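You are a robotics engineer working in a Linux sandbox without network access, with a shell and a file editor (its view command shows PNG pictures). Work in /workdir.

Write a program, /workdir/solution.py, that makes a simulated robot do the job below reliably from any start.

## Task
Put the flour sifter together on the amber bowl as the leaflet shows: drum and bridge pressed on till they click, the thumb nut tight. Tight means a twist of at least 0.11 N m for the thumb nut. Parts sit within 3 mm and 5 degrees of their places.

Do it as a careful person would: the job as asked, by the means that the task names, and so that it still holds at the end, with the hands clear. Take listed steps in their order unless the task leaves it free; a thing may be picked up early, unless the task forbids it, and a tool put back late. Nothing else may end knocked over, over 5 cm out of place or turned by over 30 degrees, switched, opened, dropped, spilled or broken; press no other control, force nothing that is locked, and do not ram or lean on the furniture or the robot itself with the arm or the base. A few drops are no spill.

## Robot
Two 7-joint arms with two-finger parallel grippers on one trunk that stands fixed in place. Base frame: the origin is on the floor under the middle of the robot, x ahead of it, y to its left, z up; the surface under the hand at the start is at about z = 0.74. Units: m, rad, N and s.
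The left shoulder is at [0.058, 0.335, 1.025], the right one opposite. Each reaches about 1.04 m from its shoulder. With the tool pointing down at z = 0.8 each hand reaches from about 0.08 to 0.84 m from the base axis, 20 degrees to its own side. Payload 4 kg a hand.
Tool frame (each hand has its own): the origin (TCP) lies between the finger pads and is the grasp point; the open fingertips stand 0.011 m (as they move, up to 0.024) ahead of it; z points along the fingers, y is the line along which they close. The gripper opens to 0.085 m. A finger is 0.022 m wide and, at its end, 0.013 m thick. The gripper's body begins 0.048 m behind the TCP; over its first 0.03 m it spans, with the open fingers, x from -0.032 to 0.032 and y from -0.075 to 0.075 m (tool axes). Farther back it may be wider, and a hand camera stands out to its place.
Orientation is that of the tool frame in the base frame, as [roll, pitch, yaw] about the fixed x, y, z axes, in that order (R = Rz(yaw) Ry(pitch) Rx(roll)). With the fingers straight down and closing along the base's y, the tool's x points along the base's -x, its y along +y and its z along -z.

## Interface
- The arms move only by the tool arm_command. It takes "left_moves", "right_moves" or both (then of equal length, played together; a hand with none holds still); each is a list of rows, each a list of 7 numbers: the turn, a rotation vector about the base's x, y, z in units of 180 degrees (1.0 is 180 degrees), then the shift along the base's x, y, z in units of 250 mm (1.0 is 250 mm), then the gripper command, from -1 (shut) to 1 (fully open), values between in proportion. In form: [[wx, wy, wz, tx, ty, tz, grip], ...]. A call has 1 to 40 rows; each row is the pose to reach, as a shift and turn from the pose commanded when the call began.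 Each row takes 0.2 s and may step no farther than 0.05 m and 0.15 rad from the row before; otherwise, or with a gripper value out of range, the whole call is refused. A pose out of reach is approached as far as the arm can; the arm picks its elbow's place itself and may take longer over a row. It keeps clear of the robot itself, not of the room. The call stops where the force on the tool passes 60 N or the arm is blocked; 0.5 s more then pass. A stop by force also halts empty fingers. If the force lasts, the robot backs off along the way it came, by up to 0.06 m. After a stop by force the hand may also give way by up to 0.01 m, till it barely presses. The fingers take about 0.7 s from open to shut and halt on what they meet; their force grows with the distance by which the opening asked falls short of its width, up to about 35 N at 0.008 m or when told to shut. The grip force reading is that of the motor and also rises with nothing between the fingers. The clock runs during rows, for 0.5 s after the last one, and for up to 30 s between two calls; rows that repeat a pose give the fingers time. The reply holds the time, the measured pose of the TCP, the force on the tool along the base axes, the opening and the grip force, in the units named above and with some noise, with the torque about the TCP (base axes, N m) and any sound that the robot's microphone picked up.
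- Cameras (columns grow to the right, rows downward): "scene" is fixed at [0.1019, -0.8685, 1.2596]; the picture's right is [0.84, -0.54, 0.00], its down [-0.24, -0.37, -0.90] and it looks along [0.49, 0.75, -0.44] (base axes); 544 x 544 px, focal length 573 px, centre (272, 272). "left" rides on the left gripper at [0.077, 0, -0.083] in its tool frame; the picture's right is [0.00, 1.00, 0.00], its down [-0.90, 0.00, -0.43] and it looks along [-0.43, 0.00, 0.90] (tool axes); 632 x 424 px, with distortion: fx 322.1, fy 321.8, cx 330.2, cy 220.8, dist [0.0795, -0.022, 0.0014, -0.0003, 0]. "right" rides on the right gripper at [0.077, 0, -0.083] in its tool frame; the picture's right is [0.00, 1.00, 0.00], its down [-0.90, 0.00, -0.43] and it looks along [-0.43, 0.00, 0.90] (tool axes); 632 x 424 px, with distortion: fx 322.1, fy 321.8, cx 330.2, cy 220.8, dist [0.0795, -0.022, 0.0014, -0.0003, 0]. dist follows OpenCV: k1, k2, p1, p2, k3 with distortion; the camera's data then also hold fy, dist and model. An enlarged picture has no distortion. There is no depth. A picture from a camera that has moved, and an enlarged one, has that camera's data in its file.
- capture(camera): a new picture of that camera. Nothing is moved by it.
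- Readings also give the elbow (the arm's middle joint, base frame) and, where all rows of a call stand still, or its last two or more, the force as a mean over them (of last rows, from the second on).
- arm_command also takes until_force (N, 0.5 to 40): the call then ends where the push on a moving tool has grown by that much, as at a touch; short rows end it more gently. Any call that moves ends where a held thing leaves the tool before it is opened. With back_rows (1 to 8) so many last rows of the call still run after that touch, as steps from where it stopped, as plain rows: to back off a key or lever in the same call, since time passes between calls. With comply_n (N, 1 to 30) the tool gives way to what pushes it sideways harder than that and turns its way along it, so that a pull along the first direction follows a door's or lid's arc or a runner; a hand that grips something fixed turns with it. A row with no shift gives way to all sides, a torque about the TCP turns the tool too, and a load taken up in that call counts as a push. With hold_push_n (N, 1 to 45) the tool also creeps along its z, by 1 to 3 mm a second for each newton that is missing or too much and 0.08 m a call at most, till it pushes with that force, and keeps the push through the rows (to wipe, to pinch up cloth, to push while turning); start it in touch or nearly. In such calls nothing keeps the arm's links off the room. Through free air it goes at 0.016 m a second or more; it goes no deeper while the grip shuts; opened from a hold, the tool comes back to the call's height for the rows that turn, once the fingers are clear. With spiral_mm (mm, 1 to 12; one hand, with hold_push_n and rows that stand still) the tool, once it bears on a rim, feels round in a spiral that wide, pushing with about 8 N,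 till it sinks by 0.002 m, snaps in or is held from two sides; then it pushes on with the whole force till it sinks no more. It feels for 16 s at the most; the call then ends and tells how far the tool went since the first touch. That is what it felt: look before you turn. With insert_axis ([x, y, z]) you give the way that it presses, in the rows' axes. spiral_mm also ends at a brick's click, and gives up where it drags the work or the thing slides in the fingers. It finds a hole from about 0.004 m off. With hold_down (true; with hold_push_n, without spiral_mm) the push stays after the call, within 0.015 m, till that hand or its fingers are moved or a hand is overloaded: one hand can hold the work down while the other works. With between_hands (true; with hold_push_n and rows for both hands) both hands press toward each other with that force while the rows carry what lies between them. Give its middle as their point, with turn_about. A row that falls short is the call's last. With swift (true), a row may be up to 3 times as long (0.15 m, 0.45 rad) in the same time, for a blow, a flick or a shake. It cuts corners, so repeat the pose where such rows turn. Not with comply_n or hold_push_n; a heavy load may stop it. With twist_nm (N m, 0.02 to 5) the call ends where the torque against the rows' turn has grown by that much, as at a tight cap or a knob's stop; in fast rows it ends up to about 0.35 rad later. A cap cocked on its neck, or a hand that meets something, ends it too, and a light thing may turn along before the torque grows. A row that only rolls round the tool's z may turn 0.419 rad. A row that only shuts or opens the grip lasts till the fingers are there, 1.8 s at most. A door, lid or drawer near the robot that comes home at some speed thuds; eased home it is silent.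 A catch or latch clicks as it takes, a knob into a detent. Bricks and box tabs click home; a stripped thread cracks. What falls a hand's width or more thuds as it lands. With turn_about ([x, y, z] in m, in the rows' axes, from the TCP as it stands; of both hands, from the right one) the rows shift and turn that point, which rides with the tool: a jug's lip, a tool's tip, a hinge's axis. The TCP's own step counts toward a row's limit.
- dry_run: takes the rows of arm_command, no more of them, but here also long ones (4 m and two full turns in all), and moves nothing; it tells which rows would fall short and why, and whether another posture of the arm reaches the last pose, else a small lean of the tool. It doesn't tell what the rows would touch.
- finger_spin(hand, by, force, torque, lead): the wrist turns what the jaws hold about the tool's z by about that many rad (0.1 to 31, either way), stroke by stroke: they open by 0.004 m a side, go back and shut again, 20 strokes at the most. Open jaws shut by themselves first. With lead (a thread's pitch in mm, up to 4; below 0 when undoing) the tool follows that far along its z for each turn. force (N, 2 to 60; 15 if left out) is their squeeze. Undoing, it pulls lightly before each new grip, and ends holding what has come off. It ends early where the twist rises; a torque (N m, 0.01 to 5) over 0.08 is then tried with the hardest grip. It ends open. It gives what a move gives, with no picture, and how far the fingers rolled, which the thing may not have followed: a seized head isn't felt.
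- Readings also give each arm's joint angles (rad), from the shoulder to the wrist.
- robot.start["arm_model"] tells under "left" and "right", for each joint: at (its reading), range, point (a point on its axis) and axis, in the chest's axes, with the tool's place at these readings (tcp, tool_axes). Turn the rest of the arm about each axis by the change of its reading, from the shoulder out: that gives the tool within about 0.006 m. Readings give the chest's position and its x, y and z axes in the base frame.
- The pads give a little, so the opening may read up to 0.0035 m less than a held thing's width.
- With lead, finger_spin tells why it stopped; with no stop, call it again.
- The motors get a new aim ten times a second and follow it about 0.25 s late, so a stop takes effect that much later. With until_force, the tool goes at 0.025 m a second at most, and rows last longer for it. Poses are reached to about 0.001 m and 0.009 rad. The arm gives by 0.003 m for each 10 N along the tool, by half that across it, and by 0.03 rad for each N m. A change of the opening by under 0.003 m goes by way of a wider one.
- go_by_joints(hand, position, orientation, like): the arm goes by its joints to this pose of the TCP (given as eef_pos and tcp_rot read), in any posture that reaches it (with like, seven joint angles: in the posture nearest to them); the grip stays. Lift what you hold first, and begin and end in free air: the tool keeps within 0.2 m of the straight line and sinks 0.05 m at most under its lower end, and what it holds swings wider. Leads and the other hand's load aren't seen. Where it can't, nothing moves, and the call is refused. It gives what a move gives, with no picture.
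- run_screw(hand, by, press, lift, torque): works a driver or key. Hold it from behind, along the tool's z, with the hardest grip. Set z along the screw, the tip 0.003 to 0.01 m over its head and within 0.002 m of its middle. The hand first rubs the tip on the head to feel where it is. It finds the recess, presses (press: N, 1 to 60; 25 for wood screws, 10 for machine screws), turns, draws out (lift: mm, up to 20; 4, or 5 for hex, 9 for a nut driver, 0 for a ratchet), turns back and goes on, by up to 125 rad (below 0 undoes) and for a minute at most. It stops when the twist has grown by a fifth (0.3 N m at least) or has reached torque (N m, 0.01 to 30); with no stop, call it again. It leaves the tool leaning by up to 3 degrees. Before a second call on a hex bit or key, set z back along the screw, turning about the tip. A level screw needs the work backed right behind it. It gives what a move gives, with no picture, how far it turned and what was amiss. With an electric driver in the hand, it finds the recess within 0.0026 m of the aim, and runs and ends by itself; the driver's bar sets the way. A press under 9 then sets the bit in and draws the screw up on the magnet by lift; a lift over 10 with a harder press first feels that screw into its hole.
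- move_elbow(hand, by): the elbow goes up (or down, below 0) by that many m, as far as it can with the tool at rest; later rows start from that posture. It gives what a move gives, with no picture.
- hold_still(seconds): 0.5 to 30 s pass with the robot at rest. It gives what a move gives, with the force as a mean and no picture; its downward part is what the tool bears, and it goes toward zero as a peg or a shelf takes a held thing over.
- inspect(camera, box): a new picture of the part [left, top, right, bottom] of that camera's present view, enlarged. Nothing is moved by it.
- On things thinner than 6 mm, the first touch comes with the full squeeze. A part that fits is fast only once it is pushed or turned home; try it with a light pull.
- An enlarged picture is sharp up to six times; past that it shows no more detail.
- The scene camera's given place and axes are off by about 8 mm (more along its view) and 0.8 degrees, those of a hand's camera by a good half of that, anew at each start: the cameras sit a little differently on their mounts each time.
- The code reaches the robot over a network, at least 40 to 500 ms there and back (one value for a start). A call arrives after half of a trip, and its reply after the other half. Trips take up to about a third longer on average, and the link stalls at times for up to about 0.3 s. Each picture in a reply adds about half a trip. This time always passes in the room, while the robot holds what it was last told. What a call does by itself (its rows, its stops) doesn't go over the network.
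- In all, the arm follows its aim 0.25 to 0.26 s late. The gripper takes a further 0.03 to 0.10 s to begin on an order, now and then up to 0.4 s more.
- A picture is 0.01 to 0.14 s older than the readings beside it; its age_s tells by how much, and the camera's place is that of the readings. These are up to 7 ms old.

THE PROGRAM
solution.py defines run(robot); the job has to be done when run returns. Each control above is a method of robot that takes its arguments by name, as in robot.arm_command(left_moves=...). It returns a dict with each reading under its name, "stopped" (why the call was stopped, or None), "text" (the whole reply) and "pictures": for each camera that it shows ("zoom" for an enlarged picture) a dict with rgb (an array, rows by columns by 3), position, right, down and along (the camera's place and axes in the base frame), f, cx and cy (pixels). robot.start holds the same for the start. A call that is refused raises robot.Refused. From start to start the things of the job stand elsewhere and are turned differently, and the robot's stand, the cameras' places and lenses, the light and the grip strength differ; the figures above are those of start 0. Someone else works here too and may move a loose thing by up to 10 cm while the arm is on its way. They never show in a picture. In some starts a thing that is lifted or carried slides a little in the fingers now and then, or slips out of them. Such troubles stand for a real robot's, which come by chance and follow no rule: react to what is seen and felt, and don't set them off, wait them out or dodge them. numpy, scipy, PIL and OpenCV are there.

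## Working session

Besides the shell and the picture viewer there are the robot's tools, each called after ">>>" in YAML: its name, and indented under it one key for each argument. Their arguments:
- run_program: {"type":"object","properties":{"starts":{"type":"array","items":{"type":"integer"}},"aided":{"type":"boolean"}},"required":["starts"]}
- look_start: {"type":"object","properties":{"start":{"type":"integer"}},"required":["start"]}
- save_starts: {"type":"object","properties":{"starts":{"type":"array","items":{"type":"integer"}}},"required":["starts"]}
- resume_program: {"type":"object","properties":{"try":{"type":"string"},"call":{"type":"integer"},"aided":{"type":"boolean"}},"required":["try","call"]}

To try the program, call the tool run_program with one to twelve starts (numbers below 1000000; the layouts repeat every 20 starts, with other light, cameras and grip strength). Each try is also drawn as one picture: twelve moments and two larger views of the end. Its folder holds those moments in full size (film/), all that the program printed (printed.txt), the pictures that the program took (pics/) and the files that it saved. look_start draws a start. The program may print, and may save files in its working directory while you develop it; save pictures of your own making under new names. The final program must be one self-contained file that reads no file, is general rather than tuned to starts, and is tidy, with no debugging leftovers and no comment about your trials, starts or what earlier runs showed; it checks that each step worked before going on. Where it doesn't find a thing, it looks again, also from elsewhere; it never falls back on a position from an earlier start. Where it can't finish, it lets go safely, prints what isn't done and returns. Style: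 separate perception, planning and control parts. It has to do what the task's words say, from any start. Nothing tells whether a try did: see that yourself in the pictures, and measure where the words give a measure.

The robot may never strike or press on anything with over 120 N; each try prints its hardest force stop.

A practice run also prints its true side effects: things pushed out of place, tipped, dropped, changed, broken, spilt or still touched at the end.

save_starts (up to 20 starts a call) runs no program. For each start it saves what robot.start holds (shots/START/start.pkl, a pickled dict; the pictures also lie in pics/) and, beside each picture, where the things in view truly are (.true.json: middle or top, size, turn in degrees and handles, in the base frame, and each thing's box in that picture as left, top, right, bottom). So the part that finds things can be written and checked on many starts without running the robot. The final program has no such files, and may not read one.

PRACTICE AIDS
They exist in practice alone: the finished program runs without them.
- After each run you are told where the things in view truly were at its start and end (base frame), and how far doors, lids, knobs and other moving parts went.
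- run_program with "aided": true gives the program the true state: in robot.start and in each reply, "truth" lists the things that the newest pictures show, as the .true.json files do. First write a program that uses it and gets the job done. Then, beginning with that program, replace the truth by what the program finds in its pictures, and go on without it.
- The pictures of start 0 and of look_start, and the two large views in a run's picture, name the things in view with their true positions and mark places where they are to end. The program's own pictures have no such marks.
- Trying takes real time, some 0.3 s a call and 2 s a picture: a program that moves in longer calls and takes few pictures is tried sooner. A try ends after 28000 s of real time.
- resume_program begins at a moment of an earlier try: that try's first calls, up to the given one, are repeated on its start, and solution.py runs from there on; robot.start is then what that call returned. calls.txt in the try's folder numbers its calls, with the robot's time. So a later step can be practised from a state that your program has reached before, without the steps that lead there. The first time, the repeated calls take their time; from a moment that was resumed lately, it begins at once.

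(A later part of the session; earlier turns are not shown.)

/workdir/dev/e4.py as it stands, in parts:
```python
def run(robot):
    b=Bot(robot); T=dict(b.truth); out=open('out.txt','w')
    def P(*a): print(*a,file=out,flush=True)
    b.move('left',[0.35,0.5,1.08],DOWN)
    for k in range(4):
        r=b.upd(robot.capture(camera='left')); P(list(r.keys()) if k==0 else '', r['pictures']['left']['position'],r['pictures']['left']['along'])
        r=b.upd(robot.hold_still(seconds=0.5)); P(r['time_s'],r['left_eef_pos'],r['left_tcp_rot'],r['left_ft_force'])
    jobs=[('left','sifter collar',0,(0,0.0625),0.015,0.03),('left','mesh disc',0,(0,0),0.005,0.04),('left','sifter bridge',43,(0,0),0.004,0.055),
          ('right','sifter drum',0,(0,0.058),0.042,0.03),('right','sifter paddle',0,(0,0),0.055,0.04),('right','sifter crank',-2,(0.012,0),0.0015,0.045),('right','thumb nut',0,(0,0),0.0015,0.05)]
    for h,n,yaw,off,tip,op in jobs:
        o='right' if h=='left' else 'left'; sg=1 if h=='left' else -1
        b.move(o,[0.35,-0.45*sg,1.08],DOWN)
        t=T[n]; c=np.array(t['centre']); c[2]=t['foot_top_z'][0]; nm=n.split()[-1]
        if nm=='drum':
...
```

View /workdir/pics/m.png

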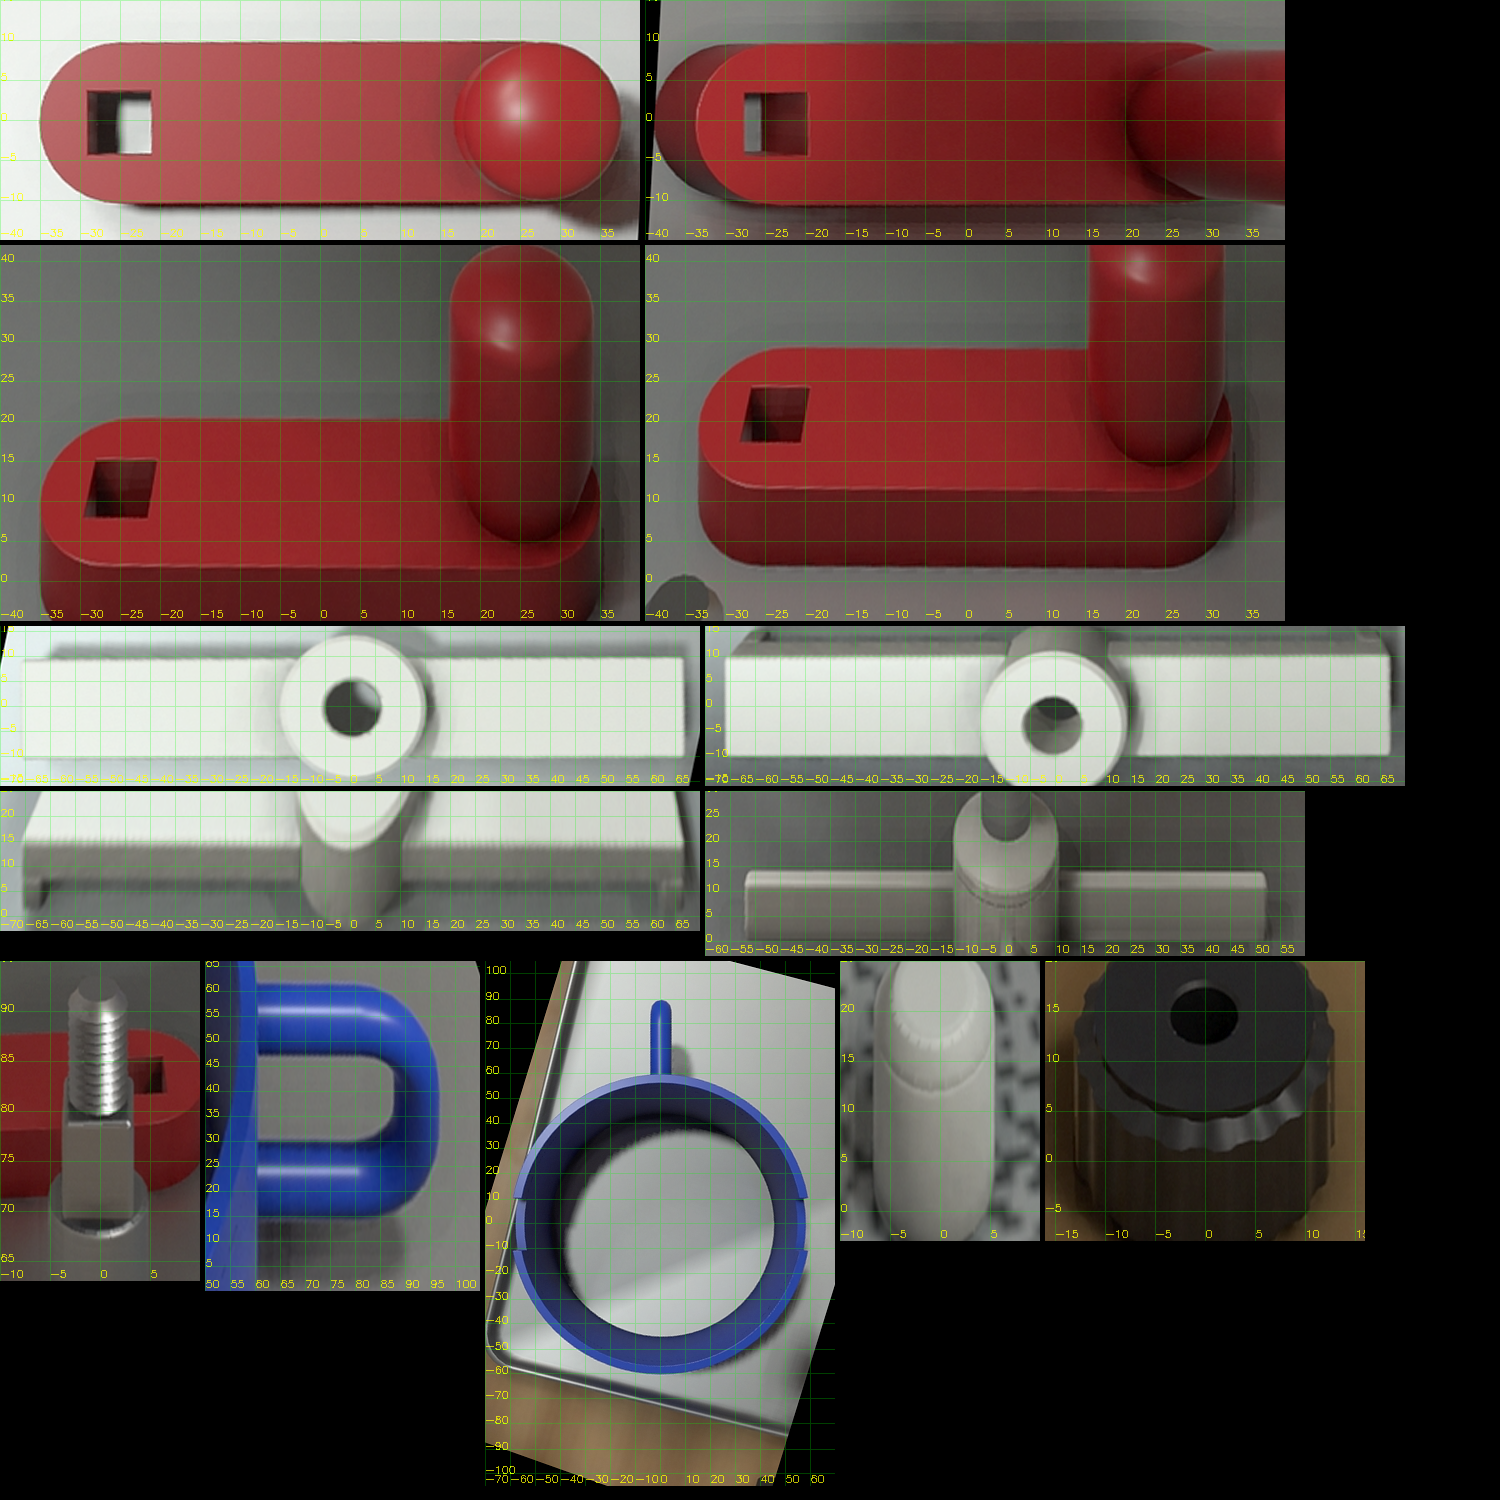

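```bash
mkdir -p /workdir/dev/src; cd /workdir; cat > dev/src/0_head.py <<'EOF'
"""Assemble the flour sifter on the amber bowl.

The file has five parts: geometry (shapes of the parts and of the hand), perception (finding
and measuring parts with the hand cameras), planning (choosing hands, grasps and postures),
control (moving one arm) and the job itself (the leaflet's steps, each with its check).
Poses are 4 x 4 matrices in the base frame. Shapes are written in mm and stored in m.
"""
from collections import namedtuple

import cv2
import numpy as np
from scipy.optimize import least_squares
from scipy.spatial.transform import Rotation

EOF
cat > dev/src/1_geometry.py <<'EOF'
# ======================================================================================
# Geometry
# ======================================================================================

MM = 1e-3
DEG = np.pi / 180
TABLE = 0.74
TRAY_FLOOR = 4 * MM
TRAY_RIM = 12 * MM


def shift(x=0.0, y=0.0, z=0.0):
    pose = np.eye(4)
    pose[:3, 3] = x, y, z
    return pose


def turn(x=0.0, y=0.0, z=0.0):
    pose = np.eye(4)
    pose[:3, :3] = Rotation.from_rotvec([x, y, z]).as_matrix()
    return pose


def twist(six):
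    return shift(*six[:3]) @ turn(*six[3:])


def inverse(pose):
    return np.linalg.inv(pose)


def carry(pose, points):
    return np.asarray(points) @ pose[:3, :3].T + pose[:3, 3]


def place_of(pose):
    return pose[:3, 3].copy()


def yaw_of(pose):
    return np.arctan2(pose[1, 0], pose[0, 0])


def tilt_of(pose):
    return np.arccos(np.clip(pose[2, 2], -1, 1))


def upright(place, yaw=0.0):
    return shift(*place) @ turn(z=yaw)


def rotation_between(start, end):
    return Rotation.from_matrix(end[:3, :3] @ start[:3, :3].T).as_rotvec()


def wrap(angle, period=2 * np.pi):
    return (angle + period / 2) % period - period / 2


def apart(first, second):
    """Horizontal distance between two poses."""
    return np.linalg.norm(first[:2, 3] - second[:2, 3])


DOWN = turn(y=np.pi)
CAMERA_TILT = 25.5 * DEG
CAMERA_IN_TOOL = shift(76.9 * MM, 0, -83.3 * MM) @ turn(y=-CAMERA_TILT) @ turn(z=np.pi / 2)


def corner_distance(*excess):
    outside = np.sqrt(sum(np.maximum(e, 0) ** 2 for e in excess))
    return outside + np.minimum(np.maximum.reduce(excess), 0)


class Tube:
    """An upright tube, or a rod if its inner radius is 0."""

    def __init__(self, inner, outer, low, high, x=0):
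        self.inner = inner * MM if inner else -1.0
        self.outer, self.low, self.high, self.x = outer * MM, low * MM, high * MM, x * MM

    def distance(self, points):
        radius, z = np.hypot(points[..., 0] - self.x, points[..., 1]), points[..., 2]
        return corner_distance(np.maximum(radius - self.outer, self.inner - radius),
                               np.maximum(self.low - z, z - self.high))


class Block:
    """A box given by its ranges along x, y and z."""

    def __init__(self, *ranges):
        self.low, self.high = np.sort(ranges).T * MM

    def distance(self, points):
        excess = np.maximum(self.low - points, points - self.high)
        return corner_distance(*np.moveaxis(excess, -1, 0))

    def grid(self, spacing):
        axes = [np.linspace(a, b, int((b - a) / spacing) + 2) for a, b in zip(self.low, self.high)]
        return np.stack(np.meshgrid(*axes), -1).reshape(-1, 3)


def arc(radius, z, start=0, end=360, x=0):
    angles = np.linspace(start, end, max(int(abs(end - start) / 2), 8) + 1) * DEG
    return np.column_stack([x + radius * np.cos(angles), radius * np.sin(angles),
                            np.full(len(angles), z)])


def line(*corners):
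    return np.array(corners, float)


def with_turns(curves, count):
    """The curves and their copies, turned evenly about z."""
    return [carry(turn(z=2 * np.pi * k / count), curve) for k in range(count) for curve in curves]


def sample_curves(curves, spacing):
    """Evenly spaced points on polylines (mm), and the unit tangents there."""
    points, tangents = [], []
    for curve in curves:
        run = np.r_[0, np.cumsum(np.linalg.norm(np.diff(curve, axis=0), axis=1))]
        count = max(int(run[-1] / spacing), 2)
        at = (np.arange(count) + 0.5) * run[-1] / count
        before, after = (np.column_stack([np.interp(at + d, run, c) for c in curve.T])
                         for d in (-0.1, 0.1))
        points.append((before + after) / 2 * MM)
        tangents.append((after - before) / np.linalg.norm(after - before, axis=1)[:, None])
    return np.vstack(points), np.vstack(tangents)


class Shape:
    """What is known of a thing. Its origin is the middle of its foot, z points up.

    solids, cuts: its volume. edges: its sharp edges. rounds: tubes whose flanks show as outlines.
    outline: the edges at about one height by which it is searched for. period: its symmetry
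    about z (0 if round).
    """

    def __init__(self, name, colour, period, solids, outline=(), edges=(), rounds=(), cuts=(),
                 spacing=2.0):
        self.name, self.colour, self.period = name, colour, period
        self.solids, self.cuts, self.rounds = solids, cuts, rounds
        self.outline, self.spacing = outline, spacing
        self.curves = [*outline, *edges]
        self.points, self.tangents = sample_curves(self.curves, spacing)
        self.level = np.median(sample_curves(outline, spacing)[0][:, 2])
        self.radius = np.linalg.norm(self.points[:, :2], axis=1).max()
        self.height = max(np.max(solid.high if isinstance(solid, Tube) else solid.high[2])
                          for solid in solids)

    def distance(self, points):
        gap = np.minimum.reduce([solid.distance(points) for solid in self.solids])
        return np.maximum.reduce([gap, *(-cut.distance(points) for cut in self.cuts)])

    def edges_from(self, eye):
        """Edge points and tangents for an eye at this place in the shape's frame."""
        points, tangents = [self.points], [self.tangents]
        for tube in self.rounds:
            away = eye[:2] - (tube.x, 0)
            if np.linalg.norm(away) < 1.5 * tube.outer:
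                continue
            heights = np.arange(tube.low, tube.high, self.spacing * MM)
            for side in (-1, 1):
                angle = np.arctan2(away[1], away[0]) + side * np.arccos(
                    tube.outer / np.linalg.norm(away))
                foot = tube.x + tube.outer * np.cos(angle), tube.outer * np.sin(angle), 0
                points.append(foot + np.outer(heights, (0, 0, 1)))
                tangents.append(np.tile((0.0, 0.0, 1.0), (len(heights), 1)))
        return np.vstack(points), np.vstack(tangents)


BOWL = Shape(
    "bowl", "amber", 0, [Tube(57, 60, 0, 60)],
    outline=[arc(60, 60)], edges=[arc(57, 60)], rounds=[Tube(0, 60, 3, 58)], spacing=2.5)

COLLAR = Shape(
    "collar", "blue", 0, [Tube(61, 64.7, 10, 26), Tube(50.4, 64, 10, 13), Tube(52.2, 56, 0, 10)],
    outline=[arc(64.7, 27)],
    edges=[arc(50.4, 13), arc(50.4, 10), arc(52.2, 0), arc(61, 25.8), arc(64.7, 10)], spacing=3.0)

MESH = Shape(
    "mesh disc", "grey", 0, [Tube(0, 60, 0, 2.5), Tube(0, 6, 0, 18)],
    outline=[arc(60.2, 2.5), arc(52.6, 2.7)], rounds=[Tube(0, 6, 5, 18)], spacing=2.0)

DRUM = Shape(
    "drum", "blue", 2 * np.pi, [Tube(56.5, 60, 0, 62), Block((-4.2, 4.2), (59, 95), (50, 57)),
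                                Block((-4.2, 4.2), (88, 95), (19, 57))],
    cuts=[Block((-70, 70), (-10.5, 10.5), (56, 70))],
    outline=with_turns([arc(60, 62, 10.1, 169.9), arc(56.5, 62, 10.7, 169.3)], 2)
    + [line((x, 62, 54), (x, 84, 54)) for x in (-4.4, 4.4)],
    edges=with_turns([line((59.1, y, 56), (59.1, y, 62), (55.5, y, 62), (55.5, y, 56))
                      for y in (-10.5, 10.5)] + [arc(60, 56, -10, 10), arc(56.5, 56, -10, 10)], 2)
    + [arc(60, 0), arc(56.5, 0)], rounds=[Tube(0, 60, 3, 55)], spacing=2.5)

PADDLE = Shape(
    "paddle", "white", np.pi / 2,
    [Tube(0, 10.5, 0, 20), Tube(0, 5, 0, 71), Block((-3.5, 3.5), (-3.5, 3.5), (70, 81)),
     Tube(0, 2.8, 80, 91), Block((-52, 52), (-1.4, 1.4), (1, 12.5)),
     Block((-1.4, 1.4), (-52, 52), (1, 12.5))],
    outline=with_turns([line((12, -1.4, 12.7), (52, -1.4, 12.7), (52, 1.4, 12.7),
                             (12, 1.4, 12.7))], 4),
    edges=with_turns([line((12, y, 1), (52, y, 1), (52, y, 12)) for y in (-1.4, 1.4)], 4)
    + [arc(10.5, 20.3), arc(5, 71)],
    rounds=[Tube(0, 10.5, 2, 20), Tube(0, 5, 26, 71), Tube(0, 2.9, 82, 90)], spacing=1.5)

BRIDGE = Shape(
    "bridge", "white", np.pi,
    [Block((-66, 66), (-10, 10), (7, 13.7)), Tube(0, 14, 7, 21),
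     Block((-66, -62), (-10, 10), (0, 8)), Block((62, 66), (-10, 10), (0, 8))],
    cuts=[Tube(0, 5.4, 0, 30)],
    outline=with_turns([line((11, -10, 14), (66, -10, 14), (66, 10, 14), (11, 10, 14))], 2),
    edges=with_turns([line((11, y, 7), (62, y, 7), (62, y, 0), (66, y, 0), (66, y, 13))
                      for y in (-10, 10)] + [line((66, -10, 0), (66, 10, 0))], 2)
    + [arc(14, 21.2), arc(5.5, 21.8)], rounds=[Tube(0, 14, 8, 21)], spacing=1.5)

CRANK_THROW = 50 * MM
CRANK = Shape(
    "crank", "red", 2 * np.pi,
    [Block((0, 50), (-10, 10), (0, 10)), Tube(0, 10, 0, 10), Tube(0, 9.4, 0, 10, x=50),
     Tube(0, 9, 10, 34, x=50), Tube(0, 5, 30, 37, x=50)],
    cuts=[Block((-3.9, 3.9), (-3.9, 3.9), (-1, 11))],
    outline=[line((0, y, 10), (48, y, 10)) for y in (-10, 10)] + [arc(10, 10, 90, 270)]
    + with_turns([line((3.9, -3.9, 10), (3.9, 3.9, 10))], 4),
    edges=[line((0, y, 0), (48, y, 0)) for y in (-10, 10)] + [arc(10, 0, 90, 270)]
    + [arc(9.5, z, -80, 80, x=50) for z in (0, 10)],
    rounds=[Tube(0, 9, 15, 33, x=50)], spacing=1.0)

NUT = Shape(
    "thumb nut", "black", 0, [Tube(3.3, 12.6, 2, 12), Tube(3.3, 11, 0, 13.8)],
    outline=[arc(12.8, 12.2), arc(3.4, 13.8)], edges=[arc(11, 14), arc(12.8, 2)],
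    rounds=[Tube(0, 12.9, 3, 12)], spacing=0.7)

TRAY = Shape(
    "tray", "grey", np.pi, [Block((-170, 170), (-140, 140), (0, 12))],
    cuts=[Block((-161, 161), (-131, 131), (4, 20))],
    outline=with_turns([line((170, -122, 10), (170, 122, 10)),
                        line((-152, 140, 10), (152, 140, 10))], 2), spacing=5.0)


def finger_length(width):
    """How far the fingertips stand ahead of the TCP at this opening."""
    return np.interp(width, [0, 0.03, 0.05, 0.07, 0.085], [0.024, 0.0235, 0.021, 0.0165, 0.011])


def hand_blocks(width):
    """The hand at this opening, in the tool's frame: first the two fingers, then the rest."""
    half, tip = width / 2 / MM, finger_length(width) / MM
    fingers = [Block((-11, 11), (s * half, s * (half + 13)), (tip - 40, tip)) for s in (-1, 1)]
    links = [Block((-18, 18), (s * (half - 1), s * (half + 32)), (tip - 58, tip - 39))
             for s in (-1, 1)]
    return fingers + links + [Block((-20, 20), (-76, 76), (-95, -34)),
                              Block((-58, 40), (-40, 40), (-250, -85)),
                              Block((40, 98), (-22, 22), (-125, -86)),
                              Block((30, 76), (-46, 46), (-166, -134))]


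EOF
cat > dev/src/2_perception.py <<'EOF'
# ======================================================================================
# Perception
# ======================================================================================

Fit = namedtuple("Fit", "pose support colour error")
Trace = namedtuple("Trace", "view points pixels normals response")
PROFILE_STEP = 0.5


def ramp(value, low, high):
    return np.clip((value - low) / (high - low), 0, 1)


def colour_share(colour, rgb, usual):
    """How well each pixel suits a part's colour, from 0 to 1; usual is the scene's brightness."""
    red, green, blue = np.moveaxis(rgb.astype(np.float32) + 8, -1, 0)
    light = (red + green + blue) / 3 / usual
    neutral = ramp(abs(red - blue) / np.maximum(red, blue), 0.42, 0.27)
    if colour == "blue":
        return ramp(1 - np.maximum(red, green) / blue, 0.12, 0.3)
    if colour == "red":
        return ramp(1 - green / red, 0.25, 0.45) * ramp((green - blue) / red, 0.2, 0.1)
    if colour == "amber":
        return ramp(1 - blue / red, 0.3, 0.55) * ramp((green - blue) / red, 0.03, 0.12)
    if colour == "black":
        return neutral * ramp(light, 1.0, 0.65)
    if colour == "white":
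        return neutral * ramp(light, 0.5, 0.95)
    return neutral


def gradients(rgb, blur):
    """Colour gradients along the columns and rows, relative to the brightness nearby."""
    image = cv2.GaussianBlur(rgb.astype(np.float32), (0, 0), blur)
    light = 2 * (cv2.GaussianBlur(image.mean(2), (0, 0), 4) + 20)[..., None]
    return [cv2.Sobel(image, -1, dx, 1 - dx, ksize=1) / light for dx in (1, 0)]


def look_up(image, pixels):
    pixels = pixels.astype(np.float32)
    return cv2.remap(image, pixels[..., 0], pixels[..., 1], cv2.INTER_LINEAR)


def unobstructed(eye, points, distance):
    """Which points are seen from the eye, past a volume given by its distance function."""
    rays = eye - points
    rays /= np.linalg.norm(rays, axis=1)[:, None]
    steps = np.r_[np.arange(0.7, 12, 1.2), np.arange(12, 130, 2.2)] * MM
    probes = (points[:, None] + steps[:, None] * rays[:, None]).astype(np.float32)
    return distance(probes).min(1) > -0.2 * MM


class View:
    """A picture of a hand camera; mount is how that camera sits off its stated place."""

    def __init__(self, picture, mount, width):
        self.rgb, self.mount = picture["rgb"], mount
        axes = np.column_stack([picture["right"], picture["down"], picture["along"]])
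        self.stated = shift(*picture["position"]) @ turn(*Rotation.from_matrix(axes).as_rotvec())
        self.tool = self.stated @ inverse(CAMERA_IN_TOOL)
        self.focal = np.array([picture["f"], picture.get("fy", picture["f"])])
        self.centre = np.array([picture["cx"], picture["cy"]]) - 0.5
        self.lens = picture.get("dist")
        self.hand = hand_blocks(width)[:5]
        self.usual = np.percentile(self.rgb.mean(2), 60) + 8
        self.slopes = gradients(self.rgb, 0.9)
        self.faint = max(0.012, 2.5 * np.median(np.linalg.norm(self.slopes[0], axis=2)))

    @property
    def camera(self):
        return self.stated @ self.mount

    def project(self, points, mount=None):
        seen = carry(inverse(self.camera if mount is None else self.stated @ mount), points)
        flat = seen[..., :2] / np.maximum(seen[..., 2:], 0.01)
        if self.lens is not None:
            k1, k2, p1, p2 = self.lens[:4]
            x, y = flat[..., 0], flat[..., 1]
            square = np.minimum(x * x + y * y, 2.0)
            flat = flat * (1 + k1 * square + k2 * square ** 2)[..., None] + np.stack(
                [2 * p1 * x * y + p2 * (square + 2 * x * x),
                 2 * p2 * x * y + p1 * (square + 2 * y * y)], -1)
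        return flat * self.focal + self.centre

    def free_pixels(self):
        """A mask of the picture without its border and without the hand itself."""
        mask = np.zeros(self.rgb.shape[:2], np.uint8)
        mask[3:-3, 3:-3] = 1
        for block in self.hand:
            corners = self.project(carry(self.tool, block.grid(1.0)))
            hull = cv2.convexHull(np.clip(corners, -5000, 5000).astype(np.int32))
            cv2.fillConvexPoly(mask, hull, 0)
        return cv2.erode(mask, np.ones((5, 5), np.uint8))

    def sees(self, points, things):
        """Which points lie in the picture, hidden neither by the hand nor by (shape, pose)s."""
        eye, pixels = place_of(self.camera), self.project(points)
        seen = np.all((pixels > 3) & (pixels < np.array(self.rgb.shape[1::-1]) - 4), axis=1)
        volumes = [(shape.distance, pose) for shape, pose in things]
        volumes.append((lambda p: np.minimum.reduce([b.distance(p) for b in self.hand]) - MM,
                        self.tool))
        for distance, pose in volumes:
            if seen.any():
                back = inverse(pose)
                seen[seen] = unobstructed(carry(back, eye), carry(back, points[seen]), distance)
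        return seen

    def pixels_per_metre(self, point):
        return self.focal[0] / carry(inverse(self.camera), point)[2]


def trace_edges(view, shape, pose, reach, others=()):
    """Edge strength along the normal of each visible edge point, up to reach pixels each way."""
    points, tangents = shape.edges_from(carry(inverse(pose), place_of(view.camera)))
    points, tangents = carry(pose, points), tangents @ pose[:3, :3].T
    pixels = view.project(points)
    along = view.project(points + 0.1 * MM * tangents) - pixels
    length = np.linalg.norm(along, axis=1)
    keep = length > 0.03 * MM * view.pixels_per_metre(place_of(pose))
    keep[keep] = view.sees(points[keep], [(shape, pose), *others])
    if keep.sum() < 8:
        return None
    points, pixels, along = points[keep], pixels[keep], along[keep] / length[keep, None]
    normals = along[:, ::-1] * (1, -1)
    offsets = np.arange(-reach, reach + 0.1, PROFILE_STEP)
    probes = pixels[:, None] + offsets[:, None] * normals[:, None]
    du, dv = (sum(look_up(slope, probes + d * along[:, None]) for d in (-1.5, 0, 1.5)) / 3
              for slope in view.slopes)
    across, lengthwise = (np.linalg.norm(du * d[:, None, :1] + dv * d[:, None, 1:], axis=2)
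                          for d in (normals, along))
    return Trace(view, points, pixels, normals, np.maximum(across - lengthwise, 0) / view.faint)


def nearest_peaks(response):
    """For every place on each profile: where its nearest edge lies (px), and how clear it is."""
    before, here, after = response[:, :-2], response[:, 1:-1], response[:, 2:]
    around = cv2.dilate(response.astype(np.float32), np.ones((1, 9), np.uint8))[:, 1:-1]
    peak = (here > before) & (here >= after) & (here > 0.6) & (here > 0.4 * around)
    index = np.arange(here.shape[1])
    exact = index + 0.5 * (before - after) / np.minimum(before - 2 * here + after, -1e-9)
    left = np.maximum.accumulate(np.where(peak, index, -9999), axis=1)
    right = np.minimum.accumulate(np.where(peak, index, 9999)[:, ::-1], axis=1)[:, ::-1]
    pick = np.clip(np.where(index - left <= right - index, left, right), 0, index[-1])
    clarity = np.where(peak, here / (here + 1.5), 0)
    return ((np.take_along_axis(exact, pick, 1) - index[-1] / 2) * PROFILE_STEP,
            np.take_along_axis(clarity, pick, 1))


def best_step(traces, pivot, spread, pull, tries):
    """The twist about pivot that lays the traced points best on edges, and its uncertainty.

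    spread is the twist's likely size; pull is the twist that leads back to the first guess.
    """
    rows, pitch = [], []
    for trace in traces:
        local = carry(inverse(pivot), trace.points)
        moved = [trace.view.project(carry(pivot @ twist(d), local)) for d in np.eye(6) * 1e-4]
        rows.append(np.column_stack([((m - trace.pixels) * trace.normals).sum(1) for m in moved]))
    rates = np.vstack(rows) * 1e4 * spread
    where, clarity = nearest_peaks(np.vstack([trace.response for trace in traces]))
    each, middle = np.arange(len(rates)), (where.shape[1] - 1) / 2
    home = pull / np.maximum(spread, 1e-9)

    def misses(steps, width):
        offsets = steps @ rates.T
        at = np.clip(np.rint(offsets / PROFILE_STEP + middle), 0, 2 * middle).astype(int)
        miss = where[each, at] - offsets
        return miss, clarity[each, at] * np.exp(-0.5 * (miss / width) ** 2)

    def merit(steps, width):
        return misses(steps, width)[1].mean(1) - 0.002 * ((steps - home) ** 2).sum(1)

    steps, widths = np.zeros((1, 6)), [1.5, 1.0, 0.8, 0.8]
    if tries:
        wide = np.clip(np.median(np.linalg.norm(rates, axis=1)) / 5, 1.5, 6)
        steps = np.vstack([steps, np.random.default_rng(0).normal(size=(tries, 6)) * (spread > 0)])
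        steps = steps[np.r_[0, np.argsort(-merit(steps, wide))[:40]]]
        widths = [*np.geomspace(wide, 0.9, 8), 0.8, 0.8]
    for width in widths:
        miss, weight = misses(steps, width)
        weighted = weight[..., None] * rates
        stiffness = weighted.transpose(0, 2, 1) @ rates + 2 * np.eye(6)
        drive = np.einsum("snk,sn->sk", weighted, miss) + 2 * (home - steps)
        steps = steps + np.linalg.solve(stiffness, drive[..., None])[..., 0]
    best = np.argmax(merit(steps, 0.9))
    support = np.mean(misses(steps[best:best + 1], 1.0)[1] > 0.2)
    return steps[best] * spread, support, np.sqrt(np.diag(inverse(stiffness[best] / 2))) * spread


def colour_match(shape, pose, views):
    """How far the pixels just inside a shape's edges have its colour."""
    inner = (shape.points[::3, None] + 1.2 * MM * np.vstack([np.eye(3), -np.eye(3)])).reshape(-1, 3)
    inner = inner[shape.distance(inner) < -0.3 * MM]
    points = carry(pose, np.vstack([inner, shape.points[::10]]))
    shares = []
    for view in views:
        pixels = view.project(points[view.sees(points, [])])
        if len(pixels):
            shares.append(colour_share(shape.colour, look_up(view.rgb, pixels[None]), view.usual))
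    return np.hstack(shares).mean() if shares else 0.0


def fit_shape(shape, guess, views, spread, pivot=None, others=()):
    """The pose near guess at which a shape's edges lie best on those in the views.

    spread: how far it may be off, in mm along and degrees about the axes of pivot.
    """
    pivot = guess if pivot is None else pivot
    spread = np.array(spread) * np.repeat([MM, DEG], 3)
    spread[5] *= bool(shape.period) or pivot is not guess
    slack = 2.2 * (spread[:3].max() + spread[3:].max() * shape.radius)
    scale = max(view.pixels_per_metre(place_of(guess)) for view in views)
    total, pose = np.zeros(6), guess
    for share, tries in ((1, 1500), (0.4, 300), (0, 0)):
        reach = int(np.clip(share * slack * scale, 5, 90))
        traces = [trace for view in views
                  if (trace := trace_edges(view, shape, pose, reach, others))]
        if not traces:
            return Fit(guess, 0.0, 0.0, spread)
        step, support, error = best_step(traces, pivot, spread, -total, tries)
        total += step
        pose = pivot @ twist(total) @ inverse(pivot) @ guess
    return Fit(pose, support, colour_match(shape, pose, views), error)


def plan_fields(views, colour, corner, cells, cell, height):
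    """Edge directions (as doubled angles) and colour on a level plane, averaged over the views."""
    xs, ys = (corner[k] + cell * np.arange(cells[k]) for k in (0, 1))
    plane = np.stack([*np.meshgrid(xs, ys), np.full((cells[1], cells[0]), height)], -1)
    total, count = np.zeros((cells[1], cells[0], 3), np.float32), 0
    for view in views:
        pixels = view.project(plane)
        free = look_up(view.free_pixels(), pixels)
        shrink = cell * view.focal[0] / max(view.camera[2, 3] - height, 0.1)
        image = look_up(cv2.GaussianBlur(view.rgb, (0, 0), max(0.3, 0.35 * shrink)), pixels)
        du, dv = gradients(image, 0.6)
        field = np.stack([(du * du - dv * dv).sum(2), 2 * (du * dv).sum(2)], -1)
        field /= np.linalg.norm(field, axis=2, keepdims=True) + 0.05 ** 2
        free = cv2.erode(free, np.ones((5, 5), np.uint8))
        total += np.dstack([field, colour_share(colour, image, view.usual)]) * free[..., None]
        count = count + free
    return total / np.maximum(count, 1)[..., None].astype(np.float32)


def search_shape(shape, views, middle, half_size, cell, floor=TABLE + 2 * MM, count=4):
    """The likeliest upright poses of a shape in a rectangle, best first, as (score, pose)."""
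    half = int(shape.radius / cell) + 3
    corner = np.asarray(middle[:2]) - half_size - half * cell
    cells = (2 * (np.asarray(half_size) * np.ones(2) / cell + half)).astype(int) + 1
    fields = plan_fields(views, shape.colour, corner, cells, cell, floor + shape.level)
    fields = cv2.split(cv2.GaussianBlur(fields, (0, 0), 0.7))
    points, tangents = sample_curves(shape.outline, min(cell / MM / 2, 1.0))
    nearby = (points[:, None] + 1.2 * MM * np.vstack([np.eye(3), -np.eye(3)])).reshape(-1, 3)
    body = nearby[shape.distance(nearby - (0, 0, MM)) < 0]

    def response(field, at, weights, yaw):
        kernel = np.zeros((2 * half + 1, 2 * half + 1), np.float32)
        column, row = np.rint(carry(turn(z=yaw), at)[:, :2] / cell).astype(int).T + half
        np.add.at(kernel, (row, column), weights / len(at))
        return cv2.filter2D(field, -1, kernel, borderType=cv2.BORDER_CONSTANT)

    best, best_yaw = np.full(cells[::-1], -1.0), np.zeros(cells[::-1])
    for yaw in np.arange(0, shape.period + 1e-6, np.clip(1.5 * cell / shape.radius, 0.03, 0.1)):
        doubled = 2 * (np.arctan2(tangents[:, 0], -tangents[:, 1]) + yaw)
        score = (response(fields[0], points, np.cos(doubled), yaw)
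                 + response(fields[1], points, np.sin(doubled), yaw))
        score *= 0.15 + 0.85 * response(fields[2], body, 1.0, yaw)
        best_yaw[score > best] = yaw
        best = np.maximum(best, score)
    best, found = best[half:-half, half:-half], []
    for _ in range(count):
        row, column = np.unravel_index(np.argmax(best), best.shape)
        place = corner + (np.array([column, row]) + half) * cell
        found.append((best[row, column], upright((*place, floor), best_yaw[row + half, column + half])))
        cv2.circle(best, (int(column), int(row)), int(0.6 * shape.radius / cell), -1.0, -1)
    return found


def calibrate(shape, poses, views):
    """A camera's mount, from views of one upright part and the poses fitted in each by itself.

    Also gives the part's pose and the largest typical miss in any view, in pixels.
    """
    mount, pose = views[0].mount, upright(np.median([place_of(p) for p in poses], 0), yaw_of(poses[0]))
    for _ in range(2):
        matches = []
        for view, seen in zip(views, poses):
            trace = trace_edges(view, shape, seen, 4)
            where, clarity = (part[:, part.shape[1] // 2] for part in nearest_peaks(trace.response))
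            good = (clarity > 0.3) & (abs(where) < 2)
            matches.append((view, carry(inverse(seen), trace.points[good]), trace.normals[good],
                            trace.pixels[good] + where[good, None] * trace.normals[good],
                            yaw_of(seen)))

        def misses(x):
            return [((view.project(carry(upright(x[6:], yaw), points), twist(x[:6])) - pixels)
                     * normals).sum(1) for view, points, normals, pixels, yaw in matches]

        start = np.r_[place_of(mount), rotation_between(np.eye(4), mount), place_of(pose)]
        x = least_squares(lambda x: np.concatenate(misses(x)), start, loss="soft_l1",
                          f_scale=0.4, x_scale=MM).x
        mount, pose = twist(x[:6]), upright(x[6:], yaw_of(pose))
        for view in views:
            view.mount = mount
        poses = [pose] * len(views)
        worst = max(np.median(abs(miss)) for miss in misses(x))
        if worst > 1.5:
            break
    return mount, pose, worst


EOF
cat > dev/tl.py <<'EOF'
import sys, pickle, time, glob, os
import numpy as np
np.set_printoptions(precision=2, suppress=True, linewidth=220)
exec(''.join(open(f).read() for f in sorted(glob.glob('/workdir/dev/src/[0-3]_*.py'))))
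SH={'bowl':BOWL,'collar':COLLAR,'disc':MESH,'drum':DRUM,'paddle':PADDLE,'bridge':BRIDGE,'crank':CRANK,'nut':NUT,'tray':TRAY}
def true_pose(t):
    n=t['name'].split()[-1]; c=np.array(t['centre'],float); c[2]-=t['size'][2]/2; y=t['yaw']*DEG
    if t['tilt']==0: c[2]=t['foot_top_z'][0]
    if n=='tray': y+=np.pi/2
    return upright(c,y)@{'drum':shift(0,-.0185,0),'crank':shift(-.0247,0,0)}.get(n,np.eye(4))
def draw(view,shape,pose,others=(),im=None,col=(0,255,0)):
    im=view.rgb.copy() if im is None else im
    t=trace_edges(view,shape,pose,4,others)
    if t:
        w,c=nearest_peaks(t.response); k=w.shape[1]//2
        for p,a,b in zip(t.pixels,w[:,k],c[:,k]):
            cv2.circle(im,(int(p[0]*16),int(p[1]*16)),12,col if b*np.exp(-.5*a*a)>.2 else (255,0,255),-1,cv2.LINE_AA,4)
    return im
def sheet(ims,out,cols=4,w=480):
    ims=[cv2.resize(i,(w,int(w*421/632)),interpolation=cv2.INTER_AREA) for i in ims]
    while len(ims)%cols: ims.append(ims[0]*0)
    cv2.imwrite(out,np.vstack([np.hstack(ims[i:i+cols]) for i in range(0,len(ims),cols)])[...,::-1])
def six(a,b):
    return np.r_[(place_of(b)-place_of(a))/MM,rotation_between(a,b)/DEG]
EOF
cat > /tmp/h.py <<'EOF'
exec(open('/workdir/dev/tl.py').read())
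D,T,M=pickle.load(open('dev/geo9.pkl','rb'))
T={k.split()[-1]:v for k,v in T.items()}
mounts={}
for h,n in (('right','drum'),('left','collar')):
    t0=time.time()
    V=[View(D[k][1],np.eye(4),0.085) for k in D if k.startswith(n)]
    F=[fit_shape(SH[n],true_pose(T[n]),[v],(5,5,5,0.5,0.5,2)) for v in V]
    print([round(f.support,2) for f in F])
    m,p,w=calibrate(SH[n],[f.pose for f in F],V); mounts[h]=m
    print(h,six(np.eye(4),m),six(true_pose(T[n]),p),w,time.time()-t0)
ims=[]
for n,h in (('drum','right'),('collar','left'),('bowl','right'),('disc','left'),('paddle','right'),('bridge','left'),('crank','right'),('nut','right')):
    V=[View(D[k][1],mounts[h],0.085) for k in D if k.startswith(n) and k[-1].isdigit()]
    tp=true_pose(T[n]); t0=time.time()
    f=fit_shape(SH[n],tp,V,(2,2,2,0,0,2)); print(n,six(tp,f.pose),round(f.support,2),round(f.colour,2),round(time.time()-t0,2))
    for v in V[:6]:
        g=fit_shape(SH[n],tp@twist([.002,-.002,.002,0,0,.02]),[v],(3,3,3,2,2,3)); print('    ',six(f.pose,g.pose),round(g.support,2),round(g.colour,2))
    ims+=[draw(V[k],SH[n],f.pose) for k in (0,5)]
sheet(ims,'pics/m.png')
pickle.dump(mounts,open('dev/m9.pkl','wb'))
EOF
export OMP_NUM_THREADS=1 OPENBLAS_NUM_THREADS=1; time python3 /tmp/h.py
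```

```text
[np.float64(0.9), np.float64(0.9), np.float64(0.88), np.float64(0.94), np.float64(0.93), np.float64(0.9), np.float64(0.9), np.float64(0.89)]
right [-0.48  1.01 -5.31  0.15  0.43  0.11] [-0.46 -1.63  0.7   0.    0.    0.07] 0.36828752781857876 4.003270387649536
[np.float64(1.0), np.float64(0.94), np.float64(0.93), np.float64(0.92), np.float64(0.91), np.float64(0.96), np.float64(0.88), np.float64(0.92)]
left [-0.19  0.72 -3.71  0.65 -0.03  0.11] [-0.12 -0.47  0.11  0.    0.    0.  ] 0.630562294352468 3.9717719554901123
drum [-0.46 -1.63  0.71  0.    0.    0.  ] 0.92 0.82 2.25
     [ 0.11 -0.12  0.02 -0.04 -0.08 -0.  ] 0.9 0.75
     [ 0.12 -0.02 -0.2  -0.16 -0.02  0.06] 0.91 0.92
     [ 0.1   0.44 -0.43  0.24 -0.14  0.11] 0.88 0.85
     [-0.22 -0.09 -0.03 -0.18  0.21 -0.09] 0.94 0.9
     [ 0.02 -0.23  0.02 -0.16 -0.11  0.08] 0.93 0.89
     [ 0.25 -0.15 -0.04 -0.21 -0.23  0.02] 0.9 0.79
collar [-0.12 -0.48  0.1   0.    0.    0.  ] 0.93 0.95 2.21
     [-0.12  0.13  0.01  0.4   1.7   1.15] 1.0 0.93
     [ 0.02 -0.02 -0.15  0.06  0.06  1.15] 0.94 0.97
     [ 0.32  0.22 -0.5   0.24  0.13  1.15] 0.94 0.95
     [-0.31 -0.09 -0.03 -0.22  0.29  1.15] 0.92 0.98
     [ 0.04  0.16  0.34  0.03 -0.12  1.15] 0.91 0.97
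     [ 0.02  0.2   0.24 -0.02 -0.11  1.15] 0.97 0.98
bowl [-0.38 -0.47  0.7   0.    0.    0.  ] 0.98 0.9 0.78
     [ 0.42  0.36  0.3   0.4  -0.3   1.15] 1.0 0.98
     [-0.43 -0.2   0.05 -0.2   0.26  1.15] 0.95 0.92
     [ 0.13  0.03 -0.09  0.07 -0.17  1.15] 0.99 0.98
     [-0.22  0.1   0.31 -0.03  0.26  1.15] 0.99 0.95
     [ 0.07  0.17  0.21  0.15 -0.08  1.15] 1.0 0.91
     [-0.2   0.53  0.46  0.2   0.05  1.15] 0.96 0.91
disc [ 0.19 -1.17  0.3   0.    0.    0.  ] 0.92 1.0 0.93
     [-0.44 -0.2   0.18  1.09 -3.91  1.15] 0.92 1.0
     [ 0.11  0.02 -0.05 -0.18  0.12  1.15] 0.9 1.0
     [-0.38  0.19 -0.04 -0.43 -0.06  1.15] 0.9 1.0
     [ 0.3   0.15 -0.04 -0.52  0.99  1.15] 0.9 1.0
     [ 0.04 -0.18 -0.64  0.12 -0.19  1.15] 0.91 1.0
     [-0.09 -0.42 -0.4   0.03  0.12  1.15] 0.93 1.0
paddle [-0.01 -0.13 -0.32  0.    0.    0.08] 0.93 0.59 1.55
     [-0.12  0.38 -0.43  0.35  0.26 -0.04] 0.98 0.61
     [ 0.6   0.04 -1.71 -0.08  1.44 -0.04] 0.95 0.71
     [ 0.18  0.65 -1.82 -0.31  0.01 -0.02] 0.94 0.43
     [ 0.13 -1.15 -2.19 -0.66  0.3  -0.18] 0.94 0.64
     [-0.03 -1.24 -2.17 -0.9  -0.02  0.07] 0.88 0.5
     [ 0.01 -0.52  0.17 -3.35  0.13 -0.02] 0.89 0.85
bridge [ 0.29 -0.83 -0.08  0.    0.    0.32] 0.91 0.85 1.24
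     [ 1.3  -0.21 -3.74 -1.02 -2.83 -0.1 ] 0.94 0.9
     [-0.62  0.07  0.58 -0.6  -0.15  0.11] 0.83 0.98
     [-0.04 -0.01 -0.02  0.07 -0.    0.14] 0.95 0.78
     [-0.12  0.46  0.25  1.32  0.08  0.02] 0.79 0.83
     [ 0.1   0.53  1.22 -0.04 -0.1   0.08] 0.97 0.83
     [-0.03  0.51  0.94  0.21 -0.06  0.1 ] 0.97 0.84
crank [-0.11 -0.43  1.01  0.    0.    0.3 ] 0.84 0.73 1.11
     [-0.2   0.   -1.14 -0.43  0.33 -0.05] 1.0 0.73
     [ 0.44 -0.06 -1.09 -0.12 -0.82  0.02] 0.98 0.9
     [ 0.21  0.24 -1.4   0.21  0.3   0.12] 0.77 0.79
     [-0.05 -0.43 -0.83 -0.84  0.64 -0.33] 0.94 0.64
     [-0.31 -0.57 -0.85 -0.94  0.66 -0.31] 0.93 0.64
     [-0.52 -1.99 -1.61 -0.78  1.38 -1.35] 0.94 0.81
nut [-0.47 -0.91  0.8   0.    0.    0.  ] 0.72 0.69 1.07
     [-0.4   0.72  1.06  3.09  1.77  1.15] 0.71 0.8
     [-1.66  0.3   1.86 -0.22  0.92  1.15] 0.79 0.62
     [ 0.05 -0.77  1.6   0.88 -1.03  1.15] 0.77 0.59
     [ 0.09  0.94  2.01 -0.93 -0.09  1.15] 0.76 0.6
     [-0.14  1.03  1.75  0.84 -0.05  1.15] 0.81 0.63
     [0.07 1.97 1.65 0.43 0.17 1.15] 0.8 0.63
real	0m34.991s
user	0m32.332s
sys	0m2.374s
```

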